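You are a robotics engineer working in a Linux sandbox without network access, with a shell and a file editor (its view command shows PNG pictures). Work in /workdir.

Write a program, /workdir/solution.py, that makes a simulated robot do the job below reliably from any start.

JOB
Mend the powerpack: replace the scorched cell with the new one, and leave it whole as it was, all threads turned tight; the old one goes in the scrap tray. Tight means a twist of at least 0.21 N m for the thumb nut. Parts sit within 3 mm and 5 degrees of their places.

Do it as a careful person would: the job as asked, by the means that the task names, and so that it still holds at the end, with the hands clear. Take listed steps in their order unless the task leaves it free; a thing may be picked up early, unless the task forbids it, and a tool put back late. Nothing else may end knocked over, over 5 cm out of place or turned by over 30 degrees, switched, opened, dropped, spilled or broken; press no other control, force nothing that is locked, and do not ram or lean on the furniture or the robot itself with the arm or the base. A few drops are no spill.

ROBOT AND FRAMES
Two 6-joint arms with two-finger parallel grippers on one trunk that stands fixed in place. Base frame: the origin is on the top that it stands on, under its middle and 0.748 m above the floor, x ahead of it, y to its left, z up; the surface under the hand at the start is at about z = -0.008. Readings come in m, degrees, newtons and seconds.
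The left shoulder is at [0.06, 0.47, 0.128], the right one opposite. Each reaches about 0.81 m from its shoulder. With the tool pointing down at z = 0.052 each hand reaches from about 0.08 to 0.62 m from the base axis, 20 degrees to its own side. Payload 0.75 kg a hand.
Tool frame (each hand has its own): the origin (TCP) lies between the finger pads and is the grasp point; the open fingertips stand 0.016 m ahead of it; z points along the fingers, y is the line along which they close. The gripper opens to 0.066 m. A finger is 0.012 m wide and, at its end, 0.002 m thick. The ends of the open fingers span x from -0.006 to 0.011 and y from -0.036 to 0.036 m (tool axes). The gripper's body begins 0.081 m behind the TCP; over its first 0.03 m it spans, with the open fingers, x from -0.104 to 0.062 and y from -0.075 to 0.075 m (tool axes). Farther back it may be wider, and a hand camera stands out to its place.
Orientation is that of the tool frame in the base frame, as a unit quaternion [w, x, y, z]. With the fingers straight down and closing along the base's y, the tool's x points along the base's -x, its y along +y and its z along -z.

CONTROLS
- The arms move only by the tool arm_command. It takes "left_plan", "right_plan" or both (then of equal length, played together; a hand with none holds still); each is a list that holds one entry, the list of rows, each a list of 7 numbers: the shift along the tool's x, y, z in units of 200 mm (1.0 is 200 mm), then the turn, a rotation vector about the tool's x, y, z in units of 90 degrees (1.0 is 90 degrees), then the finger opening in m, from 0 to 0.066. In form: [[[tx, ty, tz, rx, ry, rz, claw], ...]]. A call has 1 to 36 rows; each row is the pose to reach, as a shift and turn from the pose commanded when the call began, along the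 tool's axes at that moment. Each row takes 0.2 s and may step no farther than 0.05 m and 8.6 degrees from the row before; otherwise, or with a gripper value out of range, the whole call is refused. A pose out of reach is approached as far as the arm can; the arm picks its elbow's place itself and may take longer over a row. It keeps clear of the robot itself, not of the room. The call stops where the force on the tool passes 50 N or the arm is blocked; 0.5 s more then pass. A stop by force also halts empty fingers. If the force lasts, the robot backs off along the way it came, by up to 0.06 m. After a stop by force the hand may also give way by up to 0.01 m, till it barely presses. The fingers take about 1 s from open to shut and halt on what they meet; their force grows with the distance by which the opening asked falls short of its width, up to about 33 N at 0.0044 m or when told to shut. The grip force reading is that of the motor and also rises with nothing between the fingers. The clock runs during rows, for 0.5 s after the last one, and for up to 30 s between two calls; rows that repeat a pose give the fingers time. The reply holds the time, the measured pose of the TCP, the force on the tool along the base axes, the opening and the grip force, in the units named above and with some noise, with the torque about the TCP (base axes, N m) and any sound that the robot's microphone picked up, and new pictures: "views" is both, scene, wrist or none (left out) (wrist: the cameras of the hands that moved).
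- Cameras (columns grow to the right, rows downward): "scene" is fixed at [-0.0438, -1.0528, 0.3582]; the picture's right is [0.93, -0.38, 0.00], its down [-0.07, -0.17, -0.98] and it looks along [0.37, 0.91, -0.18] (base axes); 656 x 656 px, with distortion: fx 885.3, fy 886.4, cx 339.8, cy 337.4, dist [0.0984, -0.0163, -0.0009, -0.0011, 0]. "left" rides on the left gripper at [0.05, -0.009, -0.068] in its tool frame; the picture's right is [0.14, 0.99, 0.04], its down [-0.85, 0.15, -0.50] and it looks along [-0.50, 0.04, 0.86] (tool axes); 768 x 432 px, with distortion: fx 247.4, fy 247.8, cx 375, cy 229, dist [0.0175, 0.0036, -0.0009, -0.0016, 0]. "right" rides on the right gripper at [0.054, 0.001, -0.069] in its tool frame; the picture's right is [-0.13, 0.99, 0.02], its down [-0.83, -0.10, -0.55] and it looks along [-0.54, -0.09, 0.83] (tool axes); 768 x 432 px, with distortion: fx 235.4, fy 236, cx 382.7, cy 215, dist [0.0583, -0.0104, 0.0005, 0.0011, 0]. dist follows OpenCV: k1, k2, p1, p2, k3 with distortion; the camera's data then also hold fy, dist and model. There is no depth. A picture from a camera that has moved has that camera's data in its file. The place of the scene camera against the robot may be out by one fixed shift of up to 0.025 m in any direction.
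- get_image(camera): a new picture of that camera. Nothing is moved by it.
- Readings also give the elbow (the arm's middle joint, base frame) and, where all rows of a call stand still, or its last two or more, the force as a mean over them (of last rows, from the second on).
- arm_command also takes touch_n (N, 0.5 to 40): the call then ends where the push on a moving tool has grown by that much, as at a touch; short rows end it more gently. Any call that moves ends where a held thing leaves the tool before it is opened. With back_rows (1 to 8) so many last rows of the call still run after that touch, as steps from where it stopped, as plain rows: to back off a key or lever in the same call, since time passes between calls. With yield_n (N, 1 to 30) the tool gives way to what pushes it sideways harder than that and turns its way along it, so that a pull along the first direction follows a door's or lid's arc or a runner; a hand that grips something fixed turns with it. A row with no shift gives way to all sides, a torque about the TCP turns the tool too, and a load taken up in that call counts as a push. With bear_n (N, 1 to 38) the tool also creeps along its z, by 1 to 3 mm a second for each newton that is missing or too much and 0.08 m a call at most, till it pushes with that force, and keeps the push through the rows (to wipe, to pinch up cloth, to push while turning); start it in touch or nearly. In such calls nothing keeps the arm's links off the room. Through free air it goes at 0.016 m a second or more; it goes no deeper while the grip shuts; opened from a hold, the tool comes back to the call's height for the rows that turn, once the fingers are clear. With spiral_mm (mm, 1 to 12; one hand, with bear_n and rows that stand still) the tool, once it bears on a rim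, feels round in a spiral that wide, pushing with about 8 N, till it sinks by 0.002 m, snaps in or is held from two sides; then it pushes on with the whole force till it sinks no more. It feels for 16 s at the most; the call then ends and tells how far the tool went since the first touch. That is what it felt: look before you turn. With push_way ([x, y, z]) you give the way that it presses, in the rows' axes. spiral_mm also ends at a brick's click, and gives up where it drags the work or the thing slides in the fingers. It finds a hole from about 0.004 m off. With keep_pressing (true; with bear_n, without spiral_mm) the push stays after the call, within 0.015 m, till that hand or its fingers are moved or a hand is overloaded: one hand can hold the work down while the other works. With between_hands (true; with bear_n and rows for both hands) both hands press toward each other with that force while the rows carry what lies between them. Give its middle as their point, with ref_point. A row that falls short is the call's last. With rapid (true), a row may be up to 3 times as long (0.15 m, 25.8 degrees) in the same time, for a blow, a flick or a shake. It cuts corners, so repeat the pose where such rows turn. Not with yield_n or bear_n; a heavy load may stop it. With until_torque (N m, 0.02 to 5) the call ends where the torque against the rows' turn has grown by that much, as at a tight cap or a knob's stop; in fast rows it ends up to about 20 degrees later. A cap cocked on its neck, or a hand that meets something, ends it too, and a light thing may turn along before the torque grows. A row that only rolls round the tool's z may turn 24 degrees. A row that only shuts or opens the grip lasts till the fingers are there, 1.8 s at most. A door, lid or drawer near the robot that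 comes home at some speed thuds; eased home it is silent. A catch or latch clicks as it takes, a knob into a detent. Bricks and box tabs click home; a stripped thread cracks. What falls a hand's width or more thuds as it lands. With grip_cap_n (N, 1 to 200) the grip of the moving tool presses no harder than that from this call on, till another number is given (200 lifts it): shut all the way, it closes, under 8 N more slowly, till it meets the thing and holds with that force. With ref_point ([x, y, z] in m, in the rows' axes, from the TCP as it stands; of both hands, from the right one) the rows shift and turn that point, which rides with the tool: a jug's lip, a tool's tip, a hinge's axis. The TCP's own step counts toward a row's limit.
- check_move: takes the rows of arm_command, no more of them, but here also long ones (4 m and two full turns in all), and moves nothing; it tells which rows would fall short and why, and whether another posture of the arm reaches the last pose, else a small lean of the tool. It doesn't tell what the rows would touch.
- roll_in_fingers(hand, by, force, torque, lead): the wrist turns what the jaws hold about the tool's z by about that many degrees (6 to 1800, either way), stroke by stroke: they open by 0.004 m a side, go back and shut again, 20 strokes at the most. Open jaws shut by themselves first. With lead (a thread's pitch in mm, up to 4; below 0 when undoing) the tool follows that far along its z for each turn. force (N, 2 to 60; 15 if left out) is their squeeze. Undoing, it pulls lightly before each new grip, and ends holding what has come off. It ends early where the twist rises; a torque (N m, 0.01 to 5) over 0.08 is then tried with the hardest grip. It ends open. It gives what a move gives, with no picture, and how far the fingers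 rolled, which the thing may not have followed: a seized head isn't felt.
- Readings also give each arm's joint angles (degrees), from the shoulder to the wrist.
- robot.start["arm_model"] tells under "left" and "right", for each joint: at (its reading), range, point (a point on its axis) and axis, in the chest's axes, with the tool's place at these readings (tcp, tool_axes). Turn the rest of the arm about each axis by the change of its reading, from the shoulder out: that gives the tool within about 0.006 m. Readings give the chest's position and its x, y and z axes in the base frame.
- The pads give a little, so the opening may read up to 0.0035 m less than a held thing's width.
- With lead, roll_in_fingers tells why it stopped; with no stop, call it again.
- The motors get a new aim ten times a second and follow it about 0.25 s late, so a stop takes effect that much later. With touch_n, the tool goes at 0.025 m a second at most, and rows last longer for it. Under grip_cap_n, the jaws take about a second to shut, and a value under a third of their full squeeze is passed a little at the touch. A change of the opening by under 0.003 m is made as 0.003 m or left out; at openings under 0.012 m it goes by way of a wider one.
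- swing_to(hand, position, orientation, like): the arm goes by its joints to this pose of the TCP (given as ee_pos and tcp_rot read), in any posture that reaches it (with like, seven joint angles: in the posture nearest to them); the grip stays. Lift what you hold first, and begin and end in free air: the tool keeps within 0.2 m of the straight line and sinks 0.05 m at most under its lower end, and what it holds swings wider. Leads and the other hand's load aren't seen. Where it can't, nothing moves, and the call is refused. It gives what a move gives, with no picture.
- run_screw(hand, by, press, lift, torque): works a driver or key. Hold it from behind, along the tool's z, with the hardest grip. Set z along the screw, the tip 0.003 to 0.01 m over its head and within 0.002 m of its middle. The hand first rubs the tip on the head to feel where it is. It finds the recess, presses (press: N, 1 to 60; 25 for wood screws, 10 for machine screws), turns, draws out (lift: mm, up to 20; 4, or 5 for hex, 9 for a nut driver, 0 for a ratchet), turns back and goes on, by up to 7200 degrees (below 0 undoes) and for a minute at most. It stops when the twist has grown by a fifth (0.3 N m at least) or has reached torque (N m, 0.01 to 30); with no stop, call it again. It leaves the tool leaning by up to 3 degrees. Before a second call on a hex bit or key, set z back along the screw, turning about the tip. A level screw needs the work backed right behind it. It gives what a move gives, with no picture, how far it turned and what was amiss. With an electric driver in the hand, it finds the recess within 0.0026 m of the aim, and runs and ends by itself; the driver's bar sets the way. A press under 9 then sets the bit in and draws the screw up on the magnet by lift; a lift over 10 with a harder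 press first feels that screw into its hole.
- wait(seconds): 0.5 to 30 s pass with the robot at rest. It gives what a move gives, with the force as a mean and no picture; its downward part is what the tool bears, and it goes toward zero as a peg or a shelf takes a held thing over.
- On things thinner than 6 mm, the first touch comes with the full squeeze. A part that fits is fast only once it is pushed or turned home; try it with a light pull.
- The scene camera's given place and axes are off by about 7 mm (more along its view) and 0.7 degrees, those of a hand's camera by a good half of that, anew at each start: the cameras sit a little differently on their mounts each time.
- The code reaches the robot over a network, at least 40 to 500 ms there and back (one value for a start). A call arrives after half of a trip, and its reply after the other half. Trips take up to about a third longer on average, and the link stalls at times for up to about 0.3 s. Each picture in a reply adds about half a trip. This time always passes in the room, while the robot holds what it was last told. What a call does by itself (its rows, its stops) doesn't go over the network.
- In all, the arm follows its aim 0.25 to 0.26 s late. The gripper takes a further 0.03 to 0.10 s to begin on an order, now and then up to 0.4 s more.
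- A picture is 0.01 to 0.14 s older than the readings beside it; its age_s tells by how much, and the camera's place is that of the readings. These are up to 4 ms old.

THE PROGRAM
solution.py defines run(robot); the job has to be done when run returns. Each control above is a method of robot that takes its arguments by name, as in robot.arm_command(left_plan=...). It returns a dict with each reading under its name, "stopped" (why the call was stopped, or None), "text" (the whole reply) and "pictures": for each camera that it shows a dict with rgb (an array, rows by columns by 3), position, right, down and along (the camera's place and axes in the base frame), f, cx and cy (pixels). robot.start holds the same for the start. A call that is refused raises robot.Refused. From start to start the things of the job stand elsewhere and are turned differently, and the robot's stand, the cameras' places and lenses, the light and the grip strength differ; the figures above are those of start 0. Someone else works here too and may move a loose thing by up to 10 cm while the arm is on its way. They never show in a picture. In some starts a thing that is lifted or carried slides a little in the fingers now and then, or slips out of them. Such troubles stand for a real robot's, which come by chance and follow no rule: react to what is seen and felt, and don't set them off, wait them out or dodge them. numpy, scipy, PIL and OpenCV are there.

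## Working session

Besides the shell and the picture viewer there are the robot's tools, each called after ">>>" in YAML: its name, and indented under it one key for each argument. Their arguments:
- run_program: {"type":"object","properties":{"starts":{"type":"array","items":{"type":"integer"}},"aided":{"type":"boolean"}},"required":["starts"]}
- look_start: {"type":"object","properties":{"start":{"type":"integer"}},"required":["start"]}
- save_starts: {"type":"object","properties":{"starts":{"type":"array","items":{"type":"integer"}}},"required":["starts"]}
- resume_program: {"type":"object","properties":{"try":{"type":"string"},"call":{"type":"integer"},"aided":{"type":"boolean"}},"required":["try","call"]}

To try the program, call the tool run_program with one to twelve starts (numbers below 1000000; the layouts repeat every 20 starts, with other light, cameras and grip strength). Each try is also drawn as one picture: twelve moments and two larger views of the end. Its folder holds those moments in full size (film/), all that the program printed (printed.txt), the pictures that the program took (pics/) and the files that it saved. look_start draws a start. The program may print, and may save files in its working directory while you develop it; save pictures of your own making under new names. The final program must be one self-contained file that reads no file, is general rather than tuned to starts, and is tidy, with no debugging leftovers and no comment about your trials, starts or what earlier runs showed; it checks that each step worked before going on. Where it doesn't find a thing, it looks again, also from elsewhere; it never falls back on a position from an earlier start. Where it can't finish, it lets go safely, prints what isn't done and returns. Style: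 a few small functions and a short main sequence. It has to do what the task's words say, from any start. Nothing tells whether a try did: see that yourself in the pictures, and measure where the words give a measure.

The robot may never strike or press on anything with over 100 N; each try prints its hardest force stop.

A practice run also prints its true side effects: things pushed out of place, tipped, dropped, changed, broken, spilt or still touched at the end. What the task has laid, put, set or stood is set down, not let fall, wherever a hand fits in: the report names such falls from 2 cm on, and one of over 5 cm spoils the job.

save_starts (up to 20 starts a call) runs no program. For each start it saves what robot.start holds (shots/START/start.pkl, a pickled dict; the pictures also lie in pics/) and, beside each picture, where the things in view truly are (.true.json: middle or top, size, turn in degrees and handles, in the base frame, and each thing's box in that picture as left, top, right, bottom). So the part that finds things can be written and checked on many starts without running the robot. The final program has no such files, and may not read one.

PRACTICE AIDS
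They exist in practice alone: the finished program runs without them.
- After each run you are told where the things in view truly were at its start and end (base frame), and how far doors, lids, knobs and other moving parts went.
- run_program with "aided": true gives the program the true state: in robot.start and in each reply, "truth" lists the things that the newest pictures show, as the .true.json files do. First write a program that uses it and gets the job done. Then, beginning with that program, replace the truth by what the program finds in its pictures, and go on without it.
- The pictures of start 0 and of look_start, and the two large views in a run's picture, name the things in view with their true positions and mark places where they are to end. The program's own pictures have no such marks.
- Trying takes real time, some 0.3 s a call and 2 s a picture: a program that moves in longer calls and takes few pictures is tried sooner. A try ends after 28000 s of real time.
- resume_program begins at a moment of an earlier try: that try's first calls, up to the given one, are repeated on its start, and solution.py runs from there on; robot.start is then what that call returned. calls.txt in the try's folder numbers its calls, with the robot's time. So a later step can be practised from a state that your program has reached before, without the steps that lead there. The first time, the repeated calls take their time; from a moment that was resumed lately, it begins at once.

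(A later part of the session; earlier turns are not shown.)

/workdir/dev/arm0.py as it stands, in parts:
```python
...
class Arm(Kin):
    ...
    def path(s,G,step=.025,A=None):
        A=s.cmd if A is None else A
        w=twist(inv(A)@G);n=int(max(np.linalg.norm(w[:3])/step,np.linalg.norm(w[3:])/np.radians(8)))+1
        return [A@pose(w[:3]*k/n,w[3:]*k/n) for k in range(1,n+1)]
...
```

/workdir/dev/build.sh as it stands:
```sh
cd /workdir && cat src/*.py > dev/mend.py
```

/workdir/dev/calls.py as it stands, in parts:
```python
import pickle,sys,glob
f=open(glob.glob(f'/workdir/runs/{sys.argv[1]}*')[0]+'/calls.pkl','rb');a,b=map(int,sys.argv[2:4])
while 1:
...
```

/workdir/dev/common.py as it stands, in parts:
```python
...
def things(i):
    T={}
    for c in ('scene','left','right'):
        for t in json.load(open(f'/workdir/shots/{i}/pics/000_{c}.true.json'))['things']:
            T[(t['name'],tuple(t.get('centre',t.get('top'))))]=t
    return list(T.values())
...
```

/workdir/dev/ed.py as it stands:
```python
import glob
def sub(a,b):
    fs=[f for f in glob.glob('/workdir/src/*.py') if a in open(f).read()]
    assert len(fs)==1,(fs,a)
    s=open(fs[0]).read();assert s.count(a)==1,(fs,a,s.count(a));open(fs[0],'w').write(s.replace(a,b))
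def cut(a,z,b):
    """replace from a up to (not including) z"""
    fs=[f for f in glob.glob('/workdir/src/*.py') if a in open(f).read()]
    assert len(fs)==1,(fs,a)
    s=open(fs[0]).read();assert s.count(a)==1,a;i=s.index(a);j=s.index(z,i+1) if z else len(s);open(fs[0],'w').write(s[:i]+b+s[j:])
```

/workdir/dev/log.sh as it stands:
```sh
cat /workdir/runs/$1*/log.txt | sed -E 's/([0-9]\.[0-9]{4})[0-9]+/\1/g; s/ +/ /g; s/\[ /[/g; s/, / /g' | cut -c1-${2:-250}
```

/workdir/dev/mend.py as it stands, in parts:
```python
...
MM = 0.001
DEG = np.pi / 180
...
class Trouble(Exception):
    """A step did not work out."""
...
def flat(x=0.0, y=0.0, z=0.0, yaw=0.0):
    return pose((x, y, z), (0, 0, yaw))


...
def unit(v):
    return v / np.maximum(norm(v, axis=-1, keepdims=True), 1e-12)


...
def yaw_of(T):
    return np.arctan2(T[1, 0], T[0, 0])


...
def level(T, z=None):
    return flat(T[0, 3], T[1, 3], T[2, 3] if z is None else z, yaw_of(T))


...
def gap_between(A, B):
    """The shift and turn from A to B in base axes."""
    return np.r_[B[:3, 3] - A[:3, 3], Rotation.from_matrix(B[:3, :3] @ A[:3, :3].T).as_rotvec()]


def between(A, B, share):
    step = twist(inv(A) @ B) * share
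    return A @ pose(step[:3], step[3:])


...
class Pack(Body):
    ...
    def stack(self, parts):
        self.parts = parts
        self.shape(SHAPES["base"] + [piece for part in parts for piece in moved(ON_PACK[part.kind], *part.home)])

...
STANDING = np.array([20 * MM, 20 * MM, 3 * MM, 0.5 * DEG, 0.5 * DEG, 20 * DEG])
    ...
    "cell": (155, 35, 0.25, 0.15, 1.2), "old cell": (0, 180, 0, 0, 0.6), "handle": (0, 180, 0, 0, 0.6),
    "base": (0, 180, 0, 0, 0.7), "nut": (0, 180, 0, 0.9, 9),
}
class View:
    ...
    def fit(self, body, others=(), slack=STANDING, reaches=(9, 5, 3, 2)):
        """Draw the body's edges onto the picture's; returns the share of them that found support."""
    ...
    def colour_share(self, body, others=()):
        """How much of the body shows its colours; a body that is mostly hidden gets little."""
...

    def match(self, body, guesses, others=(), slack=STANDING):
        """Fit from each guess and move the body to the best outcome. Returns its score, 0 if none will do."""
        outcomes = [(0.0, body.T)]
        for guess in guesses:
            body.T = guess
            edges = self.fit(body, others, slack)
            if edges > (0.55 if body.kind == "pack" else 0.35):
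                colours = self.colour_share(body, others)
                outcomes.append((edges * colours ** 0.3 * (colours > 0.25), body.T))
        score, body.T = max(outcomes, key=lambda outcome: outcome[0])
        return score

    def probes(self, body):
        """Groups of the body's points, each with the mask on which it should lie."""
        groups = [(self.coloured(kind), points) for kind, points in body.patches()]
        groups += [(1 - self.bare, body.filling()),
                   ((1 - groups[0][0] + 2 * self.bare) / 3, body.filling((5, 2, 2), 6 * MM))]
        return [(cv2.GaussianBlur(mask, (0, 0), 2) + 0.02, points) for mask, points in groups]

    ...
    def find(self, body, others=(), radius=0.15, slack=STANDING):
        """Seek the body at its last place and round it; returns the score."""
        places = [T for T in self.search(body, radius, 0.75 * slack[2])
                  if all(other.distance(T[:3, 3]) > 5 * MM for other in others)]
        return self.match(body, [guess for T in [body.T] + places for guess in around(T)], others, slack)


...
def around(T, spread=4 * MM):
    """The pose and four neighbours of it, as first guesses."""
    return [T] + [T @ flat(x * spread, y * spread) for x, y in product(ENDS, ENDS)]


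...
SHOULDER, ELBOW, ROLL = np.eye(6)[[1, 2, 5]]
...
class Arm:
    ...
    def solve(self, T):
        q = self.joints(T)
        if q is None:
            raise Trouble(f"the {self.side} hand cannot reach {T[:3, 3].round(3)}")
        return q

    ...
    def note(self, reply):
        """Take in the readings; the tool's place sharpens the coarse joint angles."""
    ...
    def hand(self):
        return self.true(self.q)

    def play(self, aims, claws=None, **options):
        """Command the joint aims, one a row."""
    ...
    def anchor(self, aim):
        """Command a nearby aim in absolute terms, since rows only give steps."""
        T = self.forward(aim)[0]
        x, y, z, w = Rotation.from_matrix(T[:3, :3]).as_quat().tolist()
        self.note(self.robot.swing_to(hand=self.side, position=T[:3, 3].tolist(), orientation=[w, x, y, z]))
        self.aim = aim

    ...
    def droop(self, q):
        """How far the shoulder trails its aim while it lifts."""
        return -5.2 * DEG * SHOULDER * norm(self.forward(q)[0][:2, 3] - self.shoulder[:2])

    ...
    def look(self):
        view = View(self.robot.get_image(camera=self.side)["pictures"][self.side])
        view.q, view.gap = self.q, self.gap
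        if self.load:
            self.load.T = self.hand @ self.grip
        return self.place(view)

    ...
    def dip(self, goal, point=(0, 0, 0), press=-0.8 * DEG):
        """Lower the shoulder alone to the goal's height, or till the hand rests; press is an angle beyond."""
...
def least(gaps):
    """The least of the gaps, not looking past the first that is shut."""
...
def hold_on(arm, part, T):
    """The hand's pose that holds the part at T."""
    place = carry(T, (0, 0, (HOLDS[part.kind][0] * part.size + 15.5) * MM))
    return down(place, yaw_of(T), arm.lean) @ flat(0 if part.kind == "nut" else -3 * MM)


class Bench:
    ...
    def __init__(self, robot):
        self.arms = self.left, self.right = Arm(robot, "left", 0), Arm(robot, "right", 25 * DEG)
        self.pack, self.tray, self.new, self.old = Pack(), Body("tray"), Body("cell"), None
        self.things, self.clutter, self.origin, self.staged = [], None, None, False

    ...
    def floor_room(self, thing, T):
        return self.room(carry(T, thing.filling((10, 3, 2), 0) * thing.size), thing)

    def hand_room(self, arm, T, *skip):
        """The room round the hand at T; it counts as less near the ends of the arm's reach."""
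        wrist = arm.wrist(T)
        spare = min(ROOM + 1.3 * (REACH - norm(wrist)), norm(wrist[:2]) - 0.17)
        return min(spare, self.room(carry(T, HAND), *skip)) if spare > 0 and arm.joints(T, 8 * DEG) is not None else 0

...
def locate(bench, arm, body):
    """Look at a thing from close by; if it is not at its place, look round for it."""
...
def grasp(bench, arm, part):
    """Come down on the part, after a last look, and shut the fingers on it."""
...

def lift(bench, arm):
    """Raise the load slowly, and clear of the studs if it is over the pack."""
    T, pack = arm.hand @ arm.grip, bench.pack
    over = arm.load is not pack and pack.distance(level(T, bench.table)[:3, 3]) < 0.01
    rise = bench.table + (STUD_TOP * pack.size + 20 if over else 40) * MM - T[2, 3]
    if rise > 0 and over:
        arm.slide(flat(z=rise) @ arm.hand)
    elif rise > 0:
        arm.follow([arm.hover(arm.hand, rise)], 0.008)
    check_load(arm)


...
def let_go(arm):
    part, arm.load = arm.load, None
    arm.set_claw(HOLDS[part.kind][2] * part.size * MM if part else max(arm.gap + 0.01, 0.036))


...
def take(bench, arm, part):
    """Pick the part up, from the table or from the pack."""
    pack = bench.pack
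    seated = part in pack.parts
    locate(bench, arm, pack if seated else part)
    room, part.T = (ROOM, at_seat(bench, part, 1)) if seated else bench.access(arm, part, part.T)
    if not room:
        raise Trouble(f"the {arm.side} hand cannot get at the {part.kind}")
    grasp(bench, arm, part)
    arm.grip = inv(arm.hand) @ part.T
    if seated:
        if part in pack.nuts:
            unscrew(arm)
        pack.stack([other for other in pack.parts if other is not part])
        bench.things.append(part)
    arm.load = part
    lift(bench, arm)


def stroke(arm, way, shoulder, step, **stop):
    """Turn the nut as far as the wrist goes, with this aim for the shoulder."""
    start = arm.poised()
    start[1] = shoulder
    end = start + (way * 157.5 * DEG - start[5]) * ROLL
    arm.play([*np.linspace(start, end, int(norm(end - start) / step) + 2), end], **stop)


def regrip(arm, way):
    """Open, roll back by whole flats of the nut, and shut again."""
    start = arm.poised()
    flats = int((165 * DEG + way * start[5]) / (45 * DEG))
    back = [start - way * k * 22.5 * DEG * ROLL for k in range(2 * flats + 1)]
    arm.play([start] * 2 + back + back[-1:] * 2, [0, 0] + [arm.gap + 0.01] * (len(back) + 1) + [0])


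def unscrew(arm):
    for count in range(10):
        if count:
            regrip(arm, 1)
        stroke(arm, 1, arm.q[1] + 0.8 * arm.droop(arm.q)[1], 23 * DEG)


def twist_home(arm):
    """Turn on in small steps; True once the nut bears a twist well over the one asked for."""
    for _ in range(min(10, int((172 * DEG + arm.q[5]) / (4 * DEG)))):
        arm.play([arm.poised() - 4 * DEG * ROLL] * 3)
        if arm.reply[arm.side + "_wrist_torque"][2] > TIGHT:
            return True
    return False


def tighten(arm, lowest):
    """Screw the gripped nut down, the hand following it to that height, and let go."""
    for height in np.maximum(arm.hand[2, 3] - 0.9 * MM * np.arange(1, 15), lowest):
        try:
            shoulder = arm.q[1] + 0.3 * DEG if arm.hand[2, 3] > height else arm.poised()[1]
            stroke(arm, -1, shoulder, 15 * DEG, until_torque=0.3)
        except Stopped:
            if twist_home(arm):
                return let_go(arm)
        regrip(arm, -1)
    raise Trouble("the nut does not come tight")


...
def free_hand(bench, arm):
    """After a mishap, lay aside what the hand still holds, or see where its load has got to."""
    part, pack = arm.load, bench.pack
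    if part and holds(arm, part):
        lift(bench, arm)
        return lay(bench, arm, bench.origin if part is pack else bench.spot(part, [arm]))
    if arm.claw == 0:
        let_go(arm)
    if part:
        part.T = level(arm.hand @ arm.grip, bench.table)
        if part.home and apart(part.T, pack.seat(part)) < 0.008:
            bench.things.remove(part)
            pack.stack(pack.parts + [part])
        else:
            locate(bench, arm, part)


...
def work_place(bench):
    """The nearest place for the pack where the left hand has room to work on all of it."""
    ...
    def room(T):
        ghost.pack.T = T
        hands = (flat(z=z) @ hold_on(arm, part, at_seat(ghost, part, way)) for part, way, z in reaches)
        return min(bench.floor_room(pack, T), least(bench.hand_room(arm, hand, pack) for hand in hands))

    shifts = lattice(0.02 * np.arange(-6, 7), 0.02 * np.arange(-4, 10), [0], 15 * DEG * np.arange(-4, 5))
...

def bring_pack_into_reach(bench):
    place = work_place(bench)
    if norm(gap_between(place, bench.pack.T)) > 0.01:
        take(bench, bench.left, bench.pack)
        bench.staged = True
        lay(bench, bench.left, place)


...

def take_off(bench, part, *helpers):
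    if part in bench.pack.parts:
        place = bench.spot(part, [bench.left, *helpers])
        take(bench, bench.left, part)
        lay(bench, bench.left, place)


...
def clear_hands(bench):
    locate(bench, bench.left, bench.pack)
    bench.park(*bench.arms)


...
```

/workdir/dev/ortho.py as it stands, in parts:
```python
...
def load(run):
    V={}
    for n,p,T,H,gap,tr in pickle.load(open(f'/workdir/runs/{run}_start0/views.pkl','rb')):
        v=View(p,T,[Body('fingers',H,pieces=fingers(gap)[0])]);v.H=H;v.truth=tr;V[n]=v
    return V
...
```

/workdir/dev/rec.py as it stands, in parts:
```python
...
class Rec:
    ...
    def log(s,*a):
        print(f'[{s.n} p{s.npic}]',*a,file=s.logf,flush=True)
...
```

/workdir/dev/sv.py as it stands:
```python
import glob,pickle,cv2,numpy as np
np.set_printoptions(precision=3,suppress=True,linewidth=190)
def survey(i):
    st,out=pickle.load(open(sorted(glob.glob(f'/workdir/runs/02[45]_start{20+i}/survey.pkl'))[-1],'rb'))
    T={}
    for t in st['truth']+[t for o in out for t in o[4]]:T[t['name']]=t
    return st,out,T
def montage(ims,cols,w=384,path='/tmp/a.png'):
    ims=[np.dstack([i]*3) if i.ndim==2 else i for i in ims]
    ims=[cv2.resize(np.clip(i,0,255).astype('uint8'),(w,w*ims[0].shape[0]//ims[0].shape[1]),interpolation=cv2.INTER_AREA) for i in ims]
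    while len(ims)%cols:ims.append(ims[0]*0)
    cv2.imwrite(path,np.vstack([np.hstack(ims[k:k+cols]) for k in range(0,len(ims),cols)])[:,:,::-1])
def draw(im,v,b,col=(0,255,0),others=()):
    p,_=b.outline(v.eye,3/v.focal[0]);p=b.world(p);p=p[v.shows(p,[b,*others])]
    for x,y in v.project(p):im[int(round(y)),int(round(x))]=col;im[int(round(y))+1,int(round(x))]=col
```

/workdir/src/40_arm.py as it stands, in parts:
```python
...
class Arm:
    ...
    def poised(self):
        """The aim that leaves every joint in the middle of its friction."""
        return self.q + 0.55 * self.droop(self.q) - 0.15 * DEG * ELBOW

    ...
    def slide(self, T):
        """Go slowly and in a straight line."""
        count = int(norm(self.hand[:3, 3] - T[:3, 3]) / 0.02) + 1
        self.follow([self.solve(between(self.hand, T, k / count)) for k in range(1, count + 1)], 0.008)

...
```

```bash
cd /workdir; sh dev/log.sh 026
```

```text
[0 p0] === STEP 0 survey t0 cpu0
[23 p9] place_camera [43.1 9.2 -72.5] given [46.5 6.9 -69.7]
[42 p18] place_camera [50.4 -2.6 -72. ] given [52.5 -3.8 -70.3]
[42 p18] adjust left [1.2 0.5 0.4 2.8]
[42 p18] calibrate [-0.1 -0.1 -0.5 1.8 -0.1 -0.9] [0. 0. 0.5 0. 0. -0. ] [0. -0. 0.] s0.953 [166.9 122.3 -5.4 0. 0. 52.4] err[-6.1 -5.7 2.6] tilt0 [0.95]
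[42 p18] adjust left [1.2 1. 0.7 2.5 0.8 3.6]
[42 p18] calibrate [-0. 0.2 -1.3 2. 0.5 -1.1] [0. 0. 0.3 0.2 0.4 -0.1] [-0.1 0.2 0. ] s0.951 [165.9 121.2 -3.2 0. 0. 52.2] err[-7.1 -6.8 4.8] tilt0 [0.95]
[60 p27] adjust left [1.5 1.1 1.2 3.5 1.7 5.7 1.1 3.3 3.6 2.3 0.5 2.1 1.3 1.3 0.8]
[60 p27] calibrate [0. -0.3 0.2 1.5 -0.2 -0.5] [-0. -0. 0.6 -0.5 0.1 0.1] [-0.1 0. 0. ] s0.949 [168.2 125.1 -7.3 0. 0. 52.9] err[-4.8 -2.9 0.7] tilt0 [0.95]
[60 p27] adjust right [1.3 0.9]
[60 p27] calibrate [0.9 0.2 -0.2 -1.3 0.8 -0.5] [-0.3 1.2 -0.6 -0.8 -0. 0.1] [0. -0.1 -0. ] s0.949 [168.2 125.1 -7.3 0. 0. 52.9] err[-4.8 -2.9 0.7] tilt0 [0.95]
[60 p27] adjust right [1.4 1. 2.2 1.5]
[60 p27] calibrate [0.7 -0. 0.2 -1.9 0.2 -1.2] [-2.8 -0.4 -0.9 -1.2 0.1 0.1] [-0.3 0. -0. ] s0.949 [168.2 125.1 -7.3 0. 0. 52.9] err[-4.8 -2.9 0.7] tilt0 [0.95]
[60 p27] discover tray [295.4 -238.8 -7.3 0. 0. 89. ]
[60 p27] discover cell [229.3 -139.2 -7.3 0. 0. -78.2]
[60 p27] === STEP 1 bring_pack_into_reach t130 cpu38
[60 p27] > locate left pack t130
[62 p28] match pack 0.73 c0.59 d [-0. 0.3 0.3 0.1 0. 0. ] err[-4.6 -3. 1. ] tilt0
[62 p28] > grasp left pack t160
[64 p29] match pack 0.72 c0.52 d [0. 0.4 -0.4 0.2 0.1 0.1] err[-4.4 -3.2 0.5] tilt0
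[68 p29] dip [0.4 0.5 -0.6 -0.2 -0.1 -0.1] lag-0.05
[69 p29] set_claw gap 0.0218
[69 p29] > lift left t174
[71 p30] match pack 0.52 c0.40 d [-0.4 0.7 -0.5 0.2 0.1 -0. ] err[-3.7 -7.8 7.1] tilt4
[71 p30] > lay left [208.2 125.1 -7.3 -0. -0. -112.1] t176
[73 p31] match pack 0.51 c0.40 d [0.4 -0. -0.2 -0. 0.3 0.1] err[-3.4 -7.9 6.2] tilt4
[74 p31] > set_down left [208.2 125.1 -7.3 -0. -0. -112.1] 0.012 t181
[75 p31] dip [-3.7 6.7 -0.6 0.6 0.2 -0.1] lag1.20
[76 p31] === STEP 2 take_off nut t187 cpu40
[76 p31] spot [360. 515. -7.3 0. 0. 0. ]
[76 p31] > locate left pack t187
[78 p32] match pack 0.71 c0.58 d [-0.3 -0.3 0.6 -0. 0.1 -0.1] err[-5.1 -2.5 1.3] tilt0
[78 p32] > grasp left nut t190
[80 p33] match nut 0.72 c1.00 d [-0.5 -0.9 1.9 -0.1 0. -7. ] err[-4.9 -2.7 3.2] tilt0
[89 p33] dip [0.7 1.4 -0.4 -0.9 -0.4 0. ] lag-0.04
[90 p33] set_claw gap 0.0245
[91 p33] stroke [173. 57. 125.5 81.9] gap 0.0245 lag[-0. -1.7 -0.1 0. 0. 0.4]
[93 p33] stroke [173.1 57.6 125.1 82.2] gap 0.0245 lag[-0. -1.7 -0.2 0.2 0.1 -0. ]
[95 p33] stroke [173. 57.1 125.2 81.5] gap 0.0245 lag[0. -1.7 -0.2 0.1 0.1 0.7]
[97 p33] stroke [172.8 57.3 125.1 81.7] gap 0.0245 lag[-0.1 -1.7 -0.2 0.2 0. 0.3]
[99 p33] stroke [172.8 57.3 125. 81.4] gap 0.0245 lag[-0. -1.8 -0.1 0.1 -0. 0.6]
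[101 p33] stroke [172.7 57.8 124.4 81.5] gap 0.0245 lag[-0.1 -1.7 -0.2 0.3 0.1 0.4]
[103 p33] stroke [172.1 58. 124.1 81.4] gap 0.0245 lag[-0. -1.7 -0.2 0.1 -0.1 0.2]
[105 p33] stroke [171.6 58.6 124.7 81.2] gap 0.0245 lag[0. -1.5 -0.3 -0. 0. 0.5]
[107 p33] stroke [171. 59. 123.7 81.2] gap 0.0245 lag[0. -1.7 -0.3 0. 0.2 0.3]
[109 p33] stroke [171.1 59.5 123.5 81.2] gap 0.0245 lag[0. -1.7 -0.3 0.1 0.1 0.3]
[109 p33] > lift left t306
[110 p33] slide [-2. 2.3 -4. 0.4 0.4 -0.1] lag-2.15
[111 p34] match nut 0.00 c0.21 d [0. 0. 0. 0. -0. 0.] err[-4.9 -1.8 -4.4] tilt1
[111 p34] > lay left [360. 515. -7.3 0. 0. 0. ] t308
[113 p35] match nut 0.00 c0.08 d [0. 0. -0. 0. -0. 0.] err[2.6 -2.9 -0. ] tilt8
[114 p35] > set_down left [360. 515. -7.3 0. 0. 0. ] 0.012 t318
[115 p35] dip [-0.6 0.8 -1.5 0. 0.3 -0.1] lag0.74
[116 p35] END t325 cpu42
[0 p0] === STEP 0 survey t0 cpu0
[23 p9] place_camera [46.3 -6.3 -69.7] given [47.4 -4.7 -71. ]
[42 p18] place_camera [45. -7.1 -65.5] given [47.4 -4. -67. ]
[42 p18] adjust left [1.3 0.5 0.3 0.9 0.6 0.7]
[42 p18] calibrate [-0.1 -0. -0.2 0.5 0.8 -0.8] [0. 0. 0.4 -0. 0.1 -0. ] [0. 0.1 0. ] s1.072 [311.9 -12.1 -5. 0. 0. 82.1] err[-4.1 -1.1 5. ] tilt0 [1.077]
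[42 p18] adjust left [1.7 0.3 0.3 0.7 0.7 0.5 0.6 0.9]
[42 p18] calibrate [-0. 0.1 -0.2 0.5 0.7 -0.9] [0. 0. 0.5 -0.1 0.1 -0. ] [-0. 0.1 0. ] s1.071 [311.1 -12.3 -5.3 0. 0. 82. ] err[-4.9 -1.3 4.7] tilt0 [1.077]
[60 p27] adjust left [1.5 0.8 0.5 0.8 0.8 0.9 0.7 1.1 0.9 2.2 1.3 3.9 2. 1.3 1.4 1.5 2.2]
[60 p27] calibrate [0. 0. -0.1 0.5 0.8 -0.9] [-0. -0. 0.6 -0. 0.3 0.1] [-0. 0.1 0. ] s1.072 [311.7 -11.5 -6.5 0. 0. 82. ] err[-4.3 -0.5 3.5] tilt0 [1.077]
[60 p27] adjust right [1. 1. 3.3 4.8 1.5 1.5 0.9]
[60 p27] calibrate [0.3 0.1 -0.6 -2.3 1.3 -0.3] [-3.5 -1.5 0.6 -0. -0. -0. ] [-0.3 -0.2 -0. ] s1.072 [311.7 -11.5 -6.5 0. 0. 82. ] err[-4.3 -0.5 3.5] tilt0 [1.077]
[60 p27] adjust right [1.1 0.8 3.4 4. 1.3 1.9 1.9 0.7 3. ]
[60 p27] calibrate [0.3 0.1 -0.7 -2.4 1.4 -0.3] [-3.4 -0.3 0.2 0.6 0.2 0. ] [-0.2 -0.2 -0. ] s1.072 [311.7 -11.5 -6.5 0. 0. 82. ] err[-4.3 -0.5 3.5] tilt0 [1.077]
[60 p27] discover tray [168.6 -19.9 -6.5 0. 0. -57. ]
[60 p27] discover cell [63.6 -299.5 -6.5 0. 0. 52.8]
[60 p27] === STEP 1 bring_pack_into_reach t137 cpu36
[60 p27] > locate left pack t137
[62 p28] match pack 0.78 c0.76 d [0.1 -0.2 0.2 -0.1 -0.1 -0.1] err[-4.5 -0.6 3.7] tilt0
[62 p28] > grasp left pack t169
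[64 p29] match pack 0.65 c0.49 d [1.1 0.6 -0.3 0.1 -0.5 -0. ] err[-3.8 -1.5 3.4] tilt0
[70 p29] dip [0.4 0.6 1. -0.4 0. 0.2] lag-0.29
[71 p29] set_claw gap 0.025
[71 p29] > lift left t188
[72 p29] arm_command STOP stopped in row 7 (left hand): the force on the tool passed its limit at 50 N (the readings are from after the stop); the commanded pose is now the measured one
[72 p29] TROUBLE in lift stopped in row 7 (left hand): the force on the tool passed its limit at 50 N (the readings are from after the stop); the commanded pose is now the measured one
[72 p29] > lift left t190
[73 p29] arm_command STOP stopped in row 7 (left hand): the arm was blocked; the commanded pose is now the measured one
[73 p29] TROUBLE in lift stopped in row 7 (left hand): the arm was blocked; the commanded pose is now the measured one
[73 p29] > lift left t192
[74 p29] arm_command STOP stopped in row 5 (left hand): the force on the tool passed its limit at 50 N (the readings are from after the stop); the commanded pose is now the measured one
[74 p29] TROUBLE in lift stopped in row 5 (left hand): the force on the tool passed its limit at 50 N (the readings are from after the stop); the commanded pose is now the measured one
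[74 p29] > lift left t194
[75 p29] arm_command STOP stopped in row 7 (left hand): the force on the tool passed its limit at 50 N (the readings are from after the stop); the commanded pose is now the measured one
[75 p29] TROUBLE in lift stopped in row 7 (left hand): the force on the tool passed its limit at 50 N (the readings are from after the stop); the commanded pose is now the measured one
[75 p29] > lift left t196
[76 p29] arm_command STOP stopped in row 6 (left hand): the force on the tool passed its limit at 50 N (the readings are from after the stop); the commanded pose is now the measured one
[76 p29] TROUBLE in lift stopped in row 6 (left hand): the force on the tool passed its limit at 50 N (the readings are from after the stop); the commanded pose is now the measured one
[76 p29] END t198 cpu41
```

```bash
cd /workdir && cat > dev/c.py <<'E'
import sys,pickle,glob,numpy as np
np.set_printoptions(precision=3,suppress=True,linewidth=200)
f=open(glob.glob(f'/workdir/runs/{sys.argv[1]}*/calls.pkl')[0],'rb');a,b=map(int,sys.argv[2:4]);s=(sys.argv+['left'])[4]
while 1:
    try:n,p,name,k,r=pickle.load(f)
    except EOFError:break
    if a<=n<=b and name!='get_image':
        pl=k.get(s+'_plan',[[[]]])[0]
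        print(n,name[:3],len(pl),np.array(pl[-1]),r['time_s'],r[s+'_ee_pos'],r[s+'_joint angles'],'F',r[s+'_wrist_force'],r[s+'_wrist_torque'],r[s+'_finger_gap'])
E
python dev/c.py 026_start11 68 76; python dev/c.py 026_start17 70 76; cat > dev/ov.py <<'E'
import sys,glob,pickle,os
from sv import *
d=glob.glob(f'/workdir/runs/{sys.argv[1]}*')[0];ims=[];A=sys.argv[2:];crop='c' in A;raw='r' in A
for n in [a for a in A if a.isdigit()]:
    im=cv2.imread(f'{d}/ov/{n}.jpg') if os.path.exists(f'{d}/ov/{n}.jpg') and not raw else cv2.imdecode(pickle.load(open(f'{d}/ov/{n}.pkl','rb'))['png'],1)[:,:,::-1]
    im=im[:,:,::-1].copy()
    if crop:im=cv2.resize(im[110:326,231:519],(576,432),interpolation=cv2.INTER_CUBIC)
    cv2.putText(im,n,(5,25),0,.8,(255,255,0),2);ims.append(im)
montage(ims,min(len(ims),3 if len(ims)!=4 else 2),(576 if len(ims)<5 else 480) if crop else 768 if len(ims)<3 else 600)
E
cd dev; python ov.py 026_start11 30 33 34 35
```

```text
68 arm 4 [-0.    -0.001  0.025  0.007  0.005  0.     0.044] 172.8 [0.1717, 0.1238, 0.1217] [72.9, 4.2, 0.0, 105.5, -1.6, 70.3, -53.7] F [-1.3, 2.3, 1.8] [0.15, -0.03, -0.01] 0.044
69 arm 3 [ 0.004  0.001 -0.03  -0.009 -0.005  0.001  0.   ] 174.5 [0.1717, 0.1238, 0.1217] [72.9, 4.2, 0.0, 105.5, -1.6, 70.3, -53.7] F [0.9, -2.1, -0.6] [0.12, -0.05, 0.02] 0.0218
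70 arm 7 [ 0.013 -0.008 -0.224 -0.063 -0.046 -0.002  0.   ] 176.5 [0.1701, 0.127, 0.1486] [73.1, -0.4, 0.0, 106.1, -1.8, 70.3, -53.6] F [3.5, -10.3, -14.3] [-0.24, -0.11, -0.01] 0.0218
72 arm 9 [ 0.122  0.156  0.07   0.016  0.022 -0.165  0.   ] 179.6 [0.208, 0.131, 0.1489] [67.2, 1.5, 0.0, 103.5, -1.6, 71.4, -44.7] F [-4.4, 6.9, -11.5] [0.37, 0.16, -0.02] 0.0218
74 arm 3 [0.001 0.006 0.027 0.006 0.002 0.    0.   ] 181.4 [0.21, 0.1303, 0.1452] [66.8, 2.1, 0.0, 103.5, -1.2, 71.0, -45.2] F [-3.7, 7.4, -11.0] [0.38, 0.08, 0.0] 0.0218
75 arm 16 [ 0.027 -0.037  0.199  0.051  0.051  0.003  0.   ] 185.3 [0.2088, 0.1321, 0.122] [66.9, 5.5, 0.0, 103.9, -1.2, 71.1, -45.1] F [-6.7, 11.7, 11.0] [-0.12, -0.23, 0.01] 0.0218
76 arm 3 [ 0.008 -0.01  -0.064 -0.014 -0.013 -0.     0.044] 186.9 [0.2086, 0.132, 0.122] [66.9, 5.5, 0.0, 103.9, -1.2, 71.1, -45.1] F [0.9, -2.6, -0.5] [-0.23, -0.16, -0.03] 0.0439
70 arm 3 [-0.     0.     0.005  0.001  0.001  0.     0.049] 186.2 [0.3145, -0.015, 0.1401] [62.4, 42.2, 0.0, 42.1, -0.2, 94.7, -34.6] F [-0.1, 0.2, 2.7] [0.19, 0.12, -0.01] 0.0489
71 arm 3 [ 0.002  0.002 -0.058 -0.009 -0.011  0.     0.   ] 187.9 [0.3143, -0.0144, 0.1403] [62.4, 42.2, 0.0, 42.1, -0.3, 94.9, -34.6] F [8.9, -16.5, 10.6] [0.31, 0.26, -0.01] 0.025
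72 arm 7 [ 0.016 -0.009 -0.258 -0.033 -0.047 -0.     0.   ] 189.9 [0.3139, -0.0145, 0.1408] [62.5, 42.1, 0.0, 42.1, -0.3, 94.8, -34.6] F [-2.5, 4.0, 0.4] [-0.12, 0.01, -0.02] 0.025
73 arm 7 [ 0.02  -0.011 -0.333 -0.044 -0.064 -0.     0.   ] 192.2 [0.3135, -0.0145, 0.141] [62.5, 41.8, 0.0, 42.7, -0.4, 94.4, -34.5] F [-0.4, 1.1, -0.5] [-0.01, 0.14, -0.01] 0.025
74 arm 7 [ 0.019 -0.011 -0.332 -0.044 -0.064 -0.     0.   ] 193.8 [0.3135, -0.0144, 0.1406] [62.5, 41.6, 0.0, 43.2, -0.4, 94.0, -34.5] F [-3.1, 6.8, -0.2] [-0.09, 0.02, 0.04] 0.025
75 arm 7 [ 0.018 -0.01  -0.334 -0.044 -0.064 -0.001  0.   ] 195.8 [0.3134, -0.0144, 0.1408] [62.5, 41.6, 0.0, 43.2, -0.4, 94.0, -34.5] F [-1.0, 2.0, 0.1] [-0.02, 0.06, 0.03] 0.025
76 arm 7 [ 0.018 -0.01  -0.333 -0.044 -0.064 -0.001  0.   ] 197.7 [0.3134, -0.0144, 0.1409] [62.5, 41.5, 0.0, 43.3, -0.4, 93.9, -34.4] F [1.6, -3.7, 2.4] [-0.22, 0.05, -0.02] 0.025
```

View /tmp/a.png

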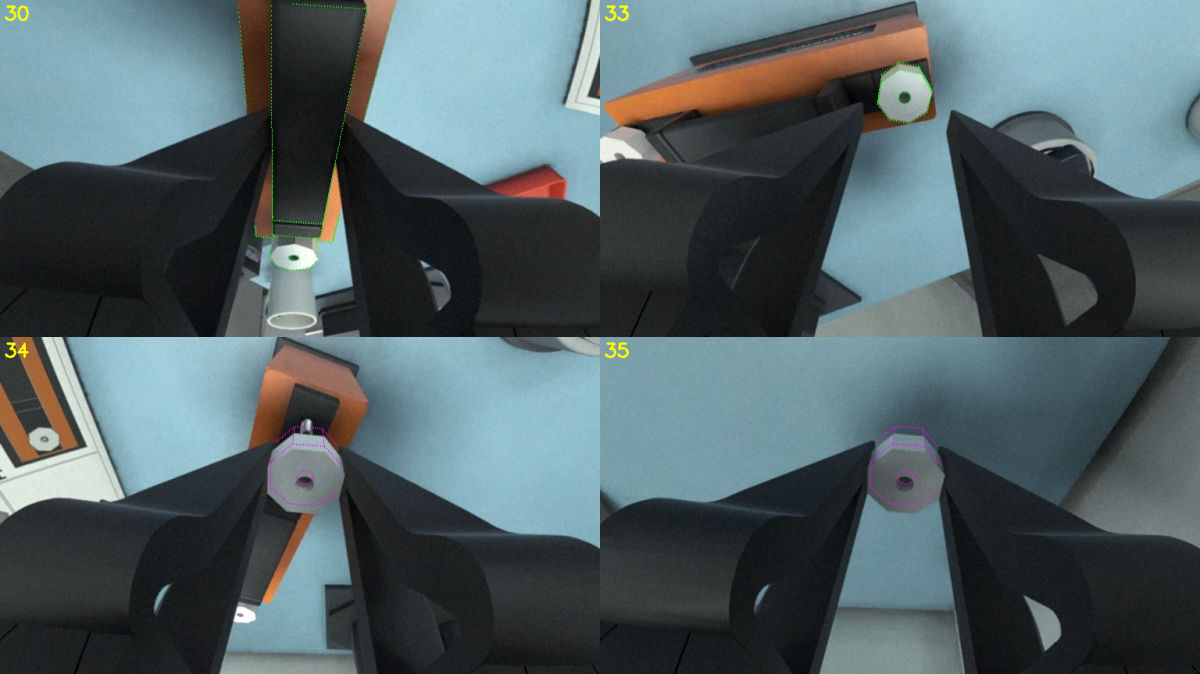

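```bash
cd /workdir && cat > solution.py <<'E'
import sys; sys.path.insert(0,'/workdir/dev')
from mend import *
from rec import *
def run(robot):
    R=Rec(robot);log=R.log
    _,_,B=pickle.load(open('/workdir/runs/026_start17/state1.pkl','rb'));a=B.left;a.robot=R;a.note(R.start);a.claw=0;a.anchor(a.q)
    def st(t):log(t,a.hand[:3,3]/MM,a.q/DEG,(a.aim-a.q)/DEG,a.reply['left_wrist_force'],round(norm(a.reply['left_wrist_force'])))
    def go(q,t):
        try:a.play([q]*3)
        except Stopped:pass
        st(t)
    st('0');q0=a.q.copy()
    for s,e in((0,0),(-1,0),(-2,0),(-2,-.5),(-2,-1),(-3,-1),(-3,-1.5),(-4,-1.5),(-4,-2),(-5,-2),(-5.5,-2.5),(-6,-2.5),(-7,-2.5),(-8,-2.5),(-4,-1.5),(-2,-1),(0,0)):go(q0+(s*SHOULDER+e*ELBOW)*DEG,(s,e))
    H=a.hand;u=-unit(H[:2,3]-a.shoulder[:2])
    for d in np.arange(.005,.08,.007):
        q=a.solve(flat(*u*d)@H);go(q+a.droop(q)*1.2-.5*DEG*ELBOW,round(d,3))
    a.look();log(R.truth_now[0])
E
```

```text
(no output)
```

>>> resume_program:
  try: "026_start17"
  call: 71
  aided: true

```text
start 17: the program ran to its end; ended at 226 s after 30 calls; force stops 1, the hardest at 50 N; side effects: pack handle is still touched; picture: runs/027_start17/film.png
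truly, at the start (base frame, m): powerpack base middle [0.316, -0.011, 0.06], turned -98.0 degrees; cell middle [0.073, -0.294, 0.025], turned 7.0 degrees; pack hood middle [0.316, -0.011, 0.054], turned -98.0 degrees; carrying handle middle [0.316, -0.011, 0.126], turned -98.0 degrees; thumb nut middle [0.328, 0.083, 0.127], turned 132.0 degrees; thumb nut middle [0.303, -0.104, 0.125], turned -98.0 degrees; pack scrap top [0.177, -0.03, -0.006], turned 123.0 degrees; scrap tray middle [0.177, -0.03, 0.005], turned 123.0 degrees; leaflet middle [0.579, -0.003, 0.121], turned -96.0 degrees; mug middle [-0.016, -0.24, 0.038], turned 174.0 degrees
truly, at the end (base frame, m): powerpack base middle [0.286, 0.048, 0.061], turned -98.0 degrees; cell middle [0.073, -0.294, 0.025], turned 7.0 degrees; pack hood middle [0.286, 0.048, 0.055], turned -98.0 degrees; carrying handle middle [0.284, 0.048, 0.127], turned -97.0 degrees; thumb nut middle [0.297, 0.142, 0.128], turned 132.0 degrees; thumb nut middle [0.272, -0.046, 0.126], turned -97.0 degrees; pack scrap top [0.158, -0.025, -0.006], turned 121.0 degrees; scrap tray middle [0.158, -0.025, 0.005], turned 121.0 degrees; leaflet middle [0.579, -0.003, 0.121], turned -96.0 degrees; mug middle [-0.016, -0.24, 0.038], turned 174.0 degrees
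```

```bash
cd /workdir && sh dev/log.sh 027 170
```

```text
[1 p0] 0 [311.67 -13.18 140.77] [62.41 42.22 42.1 -0.23 94.86 -34.62] [0. 0. -0.02 -0.05 0.05 -0. ] [-1.0 2.1 5.8] 6
[2 p0] (0 0) [311.67 -13.18 140.77] [62.41 42.22 42.1 -0.23 94.86 -34.62] [0. 0. 0. 0. 0. 0.] [-0.5 1.4 6.4] 7
[3 p0] (-1 0) [311.65 -13.14 140.86] [62.41 42.15 42.21 -0.23 94.78 -34.62] [-0. -0.93 -0.11 0. 0.08 -0. ] [9.5 -18.9 11.3] 24
[4 p0] (-2 0) [311.66 -13.04 140.82] [62.41 41.93 42.62 -0.25 94.44 -34.62] [-0. -1.71 -0.52 0.02 0.42 -0. ] [10.8 -21.7 7.9] 25
[5 p0] (-2 -0.5) [311.25 -13.15 141.83] [62.46 41.93 42.42 -0.26 94.63 -34.59] [-0.05 -1.71 -0.82 0.02 0.23 -0.03] [-10.9 18.3 -17.3] 27
[6 p0] (-2 -1) [311.38 -13.1 141.83] [62.47 42.05 42.2 -0.32 94.82 -34.59] [-0.05 -1.83 -1.1 0.09 0.04 -0.03] [-10.7 21.9 -19.4] 31
[7 p0] (-3 -1) [311.1 -12.44 141.82] [62.47 42.06 42.19 -0.33 95.03 -34.55] [-0.05 -2.84 -1.09 0.1 -0.17 -0.07] [-4.7 9.7 -18.3] 21
[8 p0] (-3 -1.5) [311.55 -12.73 142.15] [62.47 42.05 42.14 -0.41 94.94 -34.55] [-0.05 -2.83 -1.54 0.17 -0.08 -0.07] [-2.8 6.8 -18.2] 20
[9 p0] (-4 -1.5) [311.65 -12.69 142.65] [62.43 42.08 42. -0.33 95.07 -34.57] [-0.01 -3.86 -1.39 0.1 -0.21 -0.05] [-8.9 17.0 -24.9] 31
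[10 p0] (-4 -2) [312.18 -13.54 143.42] [62.44 42.04 41.93 -0.38 94.84 -34.57] [-0.02 -3.82 -1.83 0.15 0.03 -0.05] [2.3 -1.9 -17.8] 18
[11 p0] (-5 -2) [313.02 -15.07 144.66] [62.44 42.04 41.69 -0.39 94.53 -34.53] [-0.02 -4.82 -1.59 0.15 0.33 -0.09] [12.3 -24.3 -12.1] 30
[12 p0] (-5.5 -2.5) [312.35 -14.59 145.89] [62.47 42.02 41.49 -0.37 94.91 -34.51] [-0.05 -5.3 -1.89 0.13 -0.05 -0.11] [-0.3 -0.6 -24.3] 24
[13 p0] (-6 -2.5) [313.03 -15.94 147.66] [62.47 42.03 41.14 -0.36 94.76 -34.51] [-0.06 -5.81 -1.54 0.13 0.1 -0.11] [6.1 -10.8 -20.9] 24
[14 p0] (-7 -2.5) [313.57 -15.66 148.31] [62.43 42.03 41.01 -0.43 94.87 -34.54] [-0.02 -6.81 -1.41 0.2 -0.01 -0.08] [16.6 -30.1 -14.9] 37
[15 p0] arm_command STOP stopped in row 3 (left hand): the arm was blocked; the commanded pose is now the measured one
[15 p0] (-8 -2.5) [313.49 -16.59 142.02] [62.47 42.69 41.01 -0.39 94.7 -34.55] [0. 0. 0. 0. 0. 0.] [0.6 -1.1 -4.7] 5
[16 p0] (-4 -1.5) [313.65 -16.42 142.09] [62.44 42.59 41.17 -0.39 94.58 -34.53] [-0.03 -4.37 -0.57 0.15 0.28 -0.09] [16.9 -30.6 -8.5] 36
[17 p0] arm_command STOP stopped in row 2 (left hand): the force on the tool passed its limit at 50 N (the readings are from after the stop); the commanded pose is now th
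[17 p0] (-2 -1) [313.57 -16.57 141.7 ] [62.42 42.47 41.48 -0.3 94.29 -34.53] [0. 0. 0. 0. 0. 0.] [-1.7 3.4 -5.3] 7
[18 p0] (0 0) [313.93 -16.35 140.99] [62.35 42.49 41.58 -0.23 94.21 -34.52] [0.06 -0.26 0.52 -0.01 0.65 -0.1 ] [4.1 -7.8 1.4] 9
[19 p0] 0.005 [312.84 -16.23 141.75] [62.41 41.38 43.47 -0.1 92.7 -34.53] [-0.05 -4.06 0.82 -0.12 0.06 0.01] [19.0 -38.4 -0.2] 43
[20 p0] 0.012 [309.19 -11. 141.8 ] [62.48 38.98 47.77 -0.08 90.53 -34.66] [-0.13 -3.88 0.56 -0.15 0.45 0.13] [17.8 -36.1 -1.6] 40
[21 p0] 0.019 [305.8 -4.99 142.28] [62.55 36.89 51.4 -0.19 88.99 -34.72] [-0.2 -3.81 0.58 -0.04 0.41 0.18] [17.0 -35.5 -3.5] 40
[22 p0] 0.026 [302.29 2.18 142.49] [62.49 34.65 55.26 -0.09 87.36 -34.61] [-0.14 -3.45 0.07 -0.14 0.61 0.07] [15.7 -31.1 -4.8] 35
[23 p0] 0.033 [299.23 8.33 142.51] [62.47 32.86 58.33 -0.08 86.09 -34.66] [-0.12 -3.44 0.13 -0.15 0.57 0.11] [14.8 -30.9 -3.0] 34
[24 p0] 0.04 [295.87 15.17 142.58] [62.45 30.99 61.5 -0.08 84.83 -34.63] [-0.1 -3.26 -0.1 -0.14 0.63 0.07] [14.5 -29.0 -4.7] 33
[25 p0] 0.047 [292.7 21.24 142.79] [62.46 29.28 64.32 -0.1 83.63 -34.63] [-0.11 -3.17 -0.14 -0.13 0.71 0.06] [12.3 -27.8 -6.3] 31
[26 p0] 0.054 [289.32 28.06 142.72] [62.47 27.68 66.98 -0.17 82.75 -34.56] [-0.12 -3.12 -0.15 -0.05 0.54 -0.01] [8.4 -16.9 -15.6] 24
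[27 p0] 0.061 [286.31 33.36 142.94] [62.49 26.45 68.94 -0.15 82.2 -34.6 ] [-0.14 -3.4 0.43 -0.08 0.11 0.03] [11.4 -23.6 -7.7] 27
[28 p0] 0.068 [282.93 39.94 142.84] [62.48 24.88 71.5 -0.15 81.26 -34.6 ] [-0.14 -3.29 0.3 -0.08 0.13 0.03] [11.4 -23.5 -8.8] 28
[29 p0] 0.075 [280.06 45.52 143.01] [62.51 23.46 73.73 -0.22 80.33 -34.58] [-0.17 -3.3 0.4 -0. 0.19 -0. ] [9.8 -23.3 -7.2] 26
[30 p1] {'name': 'powerpack base' 'centre': [0.286 0.048 0.061] 'size': [0.237 0.078 0.14] 'yaw': -98.0 'tilt': 1 'foot_top_z': [-0.01 0.131]}
```

```bash
cd /workdir/dev && python - <<'E'
from ed import *
cut('    def match(self','    def probes','''    def match(self, body, guesses, others=(), slack=STANDING, by_colour=False):
        """Fit from each guess and move the body to the best outcome. Returns its score, 0 if none will do."""
        outcomes = [(0.0, body.T)]
        for guess in guesses:
            body.T = guess
            edges = self.fit(body, others, slack)
            if edges > (0.52 if body.kind == "pack" else 0.35):
                colours = self.colour_share(body, others) if by_colour else 1
                outcomes.append((edges * colours ** 0.3 * (colours > 0.25), body.T))
        score, body.T = max(outcomes, key=lambda outcome: outcome[0])
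        return score

''')
sub('for guess in around(T)], others, slack)','for guess in around(T)], others, slack, True)')
sub('"nut": (0, 180, 0, 0.9, 9)','"nut": (0, 180, 0, 0.7, 9)')
cut('def stroke(','def regrip','''def stroke(arm, way, height, step, **stop):
    """Turn the nut as far as the wrist goes, while the shoulder bears toward that height."""
    start = arm.poised() + arm.droop(arm.q) * np.clip((height - arm.hand[2, 3]) / (3.5 * MM), -0.7, 0.7)
    end = start + (way * 157.5 * DEG - start[5]) * ROLL
    arm.play([*np.linspace(start, end, int(norm(end - start) / step) + 2), end], **stop)


''')
cut('def unscrew(','def twist_home','''def unscrew(arm, nut):
    """Turn the gripped nut off its thread, the hand rising with it."""
    thread = 6.2 * MM * nut.size
    for count, height in enumerate(arm.hand[2, 3] + np.minimum(0.9 * MM * np.arange(1, 11), thread)):
        if count:
            regrip(arm, 1)
        stroke(arm, 1, height, 23 * DEG)
    nut.T = flat(*arm.hand[:2, 3], nut.T[2, 3] + thread, yaw_of(arm.hand) + np.pi)


''')
cut('''            shoulder = arm.q[1] + 0.3''','        except Stopped','''            stroke(arm, -1, height, 15 * DEG, until_torque=0.3)
''')
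cut('''    arm.grip = inv(arm.hand) @ part.T
    if seated''','    lift(bench, arm)\n\n\ndef stroke','''    if seated:
        if part in pack.nuts:
            unscrew(arm, part)
        pack.stack([other for other in pack.parts if other is not part])
        bench.things.append(part)
    arm.load, arm.grip = part, inv(arm.hand) @ part.T
''')
sub('over = arm.load is not pack and pack','over = pack')
sub('bench.origin if part is pack else bench.spot','bench.spot')
cut('def bring_pack_into_reach','def take_off','''def slide_pack(bench, T):
    """Slide the pack along the table by its handle; it is too heavy to be lifted."""
    arm, pack = bench.left, bench.pack
    for _ in range(3):
        locate(bench, arm, pack)
        if norm(gap_between(pack.T, T) * (1, 1, 0, 0, 0, 0.1)) < 0.014:
            return
        grasp(bench, arm, pack)
        arm.slide(level(T, pack.T[2, 3] + 8 * MM) @ inv(pack.T) @ arm.hand)
        arm.dip(hold_on(arm, pack, T))
        let_go(arm)
    raise Trouble("the pack does not slide to its place")


def bring_pack_into_reach(bench):
    slide_pack(bench, work_place(bench))


def put_pack_back(bench):
    slide_pack(bench, bench.origin)


''')
sub('self.origin, self.staged = [], None, None, False','self.origin = [], None, None')
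sub('''        return min(bench.floor_room(pack, T), least(bench.hand_room(arm, hand, pack) for hand in hands))
''','''        gap = least(bench.hand_room(arm, hand, pack) for hand in hands)
        return gap and min(gap, *(bench.floor_room(pack, between(pack.T, T, k / 4)) * (2 - k / 4) for k in range(1, 5)))
''')
sub('''    locate(bench, bench.left, bench.pack)
    bench.park''','''    bench.park''')
sub('max(arm.gap + 0.01, 0.036)','max(arm.gap + 0.011, 0.036)')
E
cd .. && sh dev/build.sh && cat > solution.py <<'E'
import sys; sys.path.insert(0,'/workdir/dev')
import tracing
def run(robot): tracing.run(robot)
E
```

```text
(no output)
```

>>> run_program:
  starts: [17]
  aided: true

```text
start 17: the program ran to its end; ended at 427 s after 141 calls; force stops 0; side effects: none; picture: runs/028_start17/film.png
truly, at the start (base frame, m): powerpack base middle [0.316, -0.011, 0.06], turned -98.0 degrees; cell middle [0.073, -0.294, 0.025], turned 7.0 degrees; pack hood middle [0.316, -0.011, 0.054], turned -98.0 degrees; carrying handle middle [0.316, -0.011, 0.126], turned -98.0 degrees; thumb nut middle [0.328, 0.083, 0.127], turned 132.0 degrees; thumb nut middle [0.303, -0.104, 0.125], turned -98.0 degrees; pack scrap top [0.177, -0.03, -0.006], turned 123.0 degrees; scrap tray middle [0.177, -0.03, 0.005], turned 123.0 degrees; leaflet middle [0.579, -0.003, 0.121], turned -96.0 degrees; mug middle [-0.016, -0.24, 0.038], turned 174.0 degrees
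truly, at the end (base frame, m): powerpack base middle [0.286, 0.103, 0.06], turned -92.0 degrees; cell middle [0.073, -0.294, 0.025], turned 7.0 degrees; pack hood middle [0.286, 0.103, 0.054], turned -92.0 degrees; carrying handle middle [0.287, 0.104, 0.126], turned -92.0 degrees; thumb nut middle [0.289, 0.198, 0.127], turned 138.0 degrees; thumb nut middle [0.283, 0.009, 0.131], turned -76.0 degrees; pack scrap top [0.177, -0.03, -0.006], turned 123.0 degrees; scrap tray middle [0.177, -0.03, 0.005], turned 123.0 degrees; leaflet middle [0.579, -0.003, 0.121], turned -96.0 degrees; mug middle [-0.016, -0.24, 0.038], turned 174.0 degrees
take off nut: stopped in row 7 (left hand): the held thing left the tool; the commanded pose is now the measured one
take off nut: the fingers do not get round the nut
take off nut: the fingers do not get round the nut
take off nut: the fingers do not get round the nut
take off nut: the fingers do not get round the nut
Not done: take off nut, take off nut, take off handle, take off hood, take off board, take off pad, take off bar, scrap old cell, fit new cell, put on bar, put on pad, put on board, put on hood, put on handle, put on nut, put on nut, put pack back, clear hands
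```

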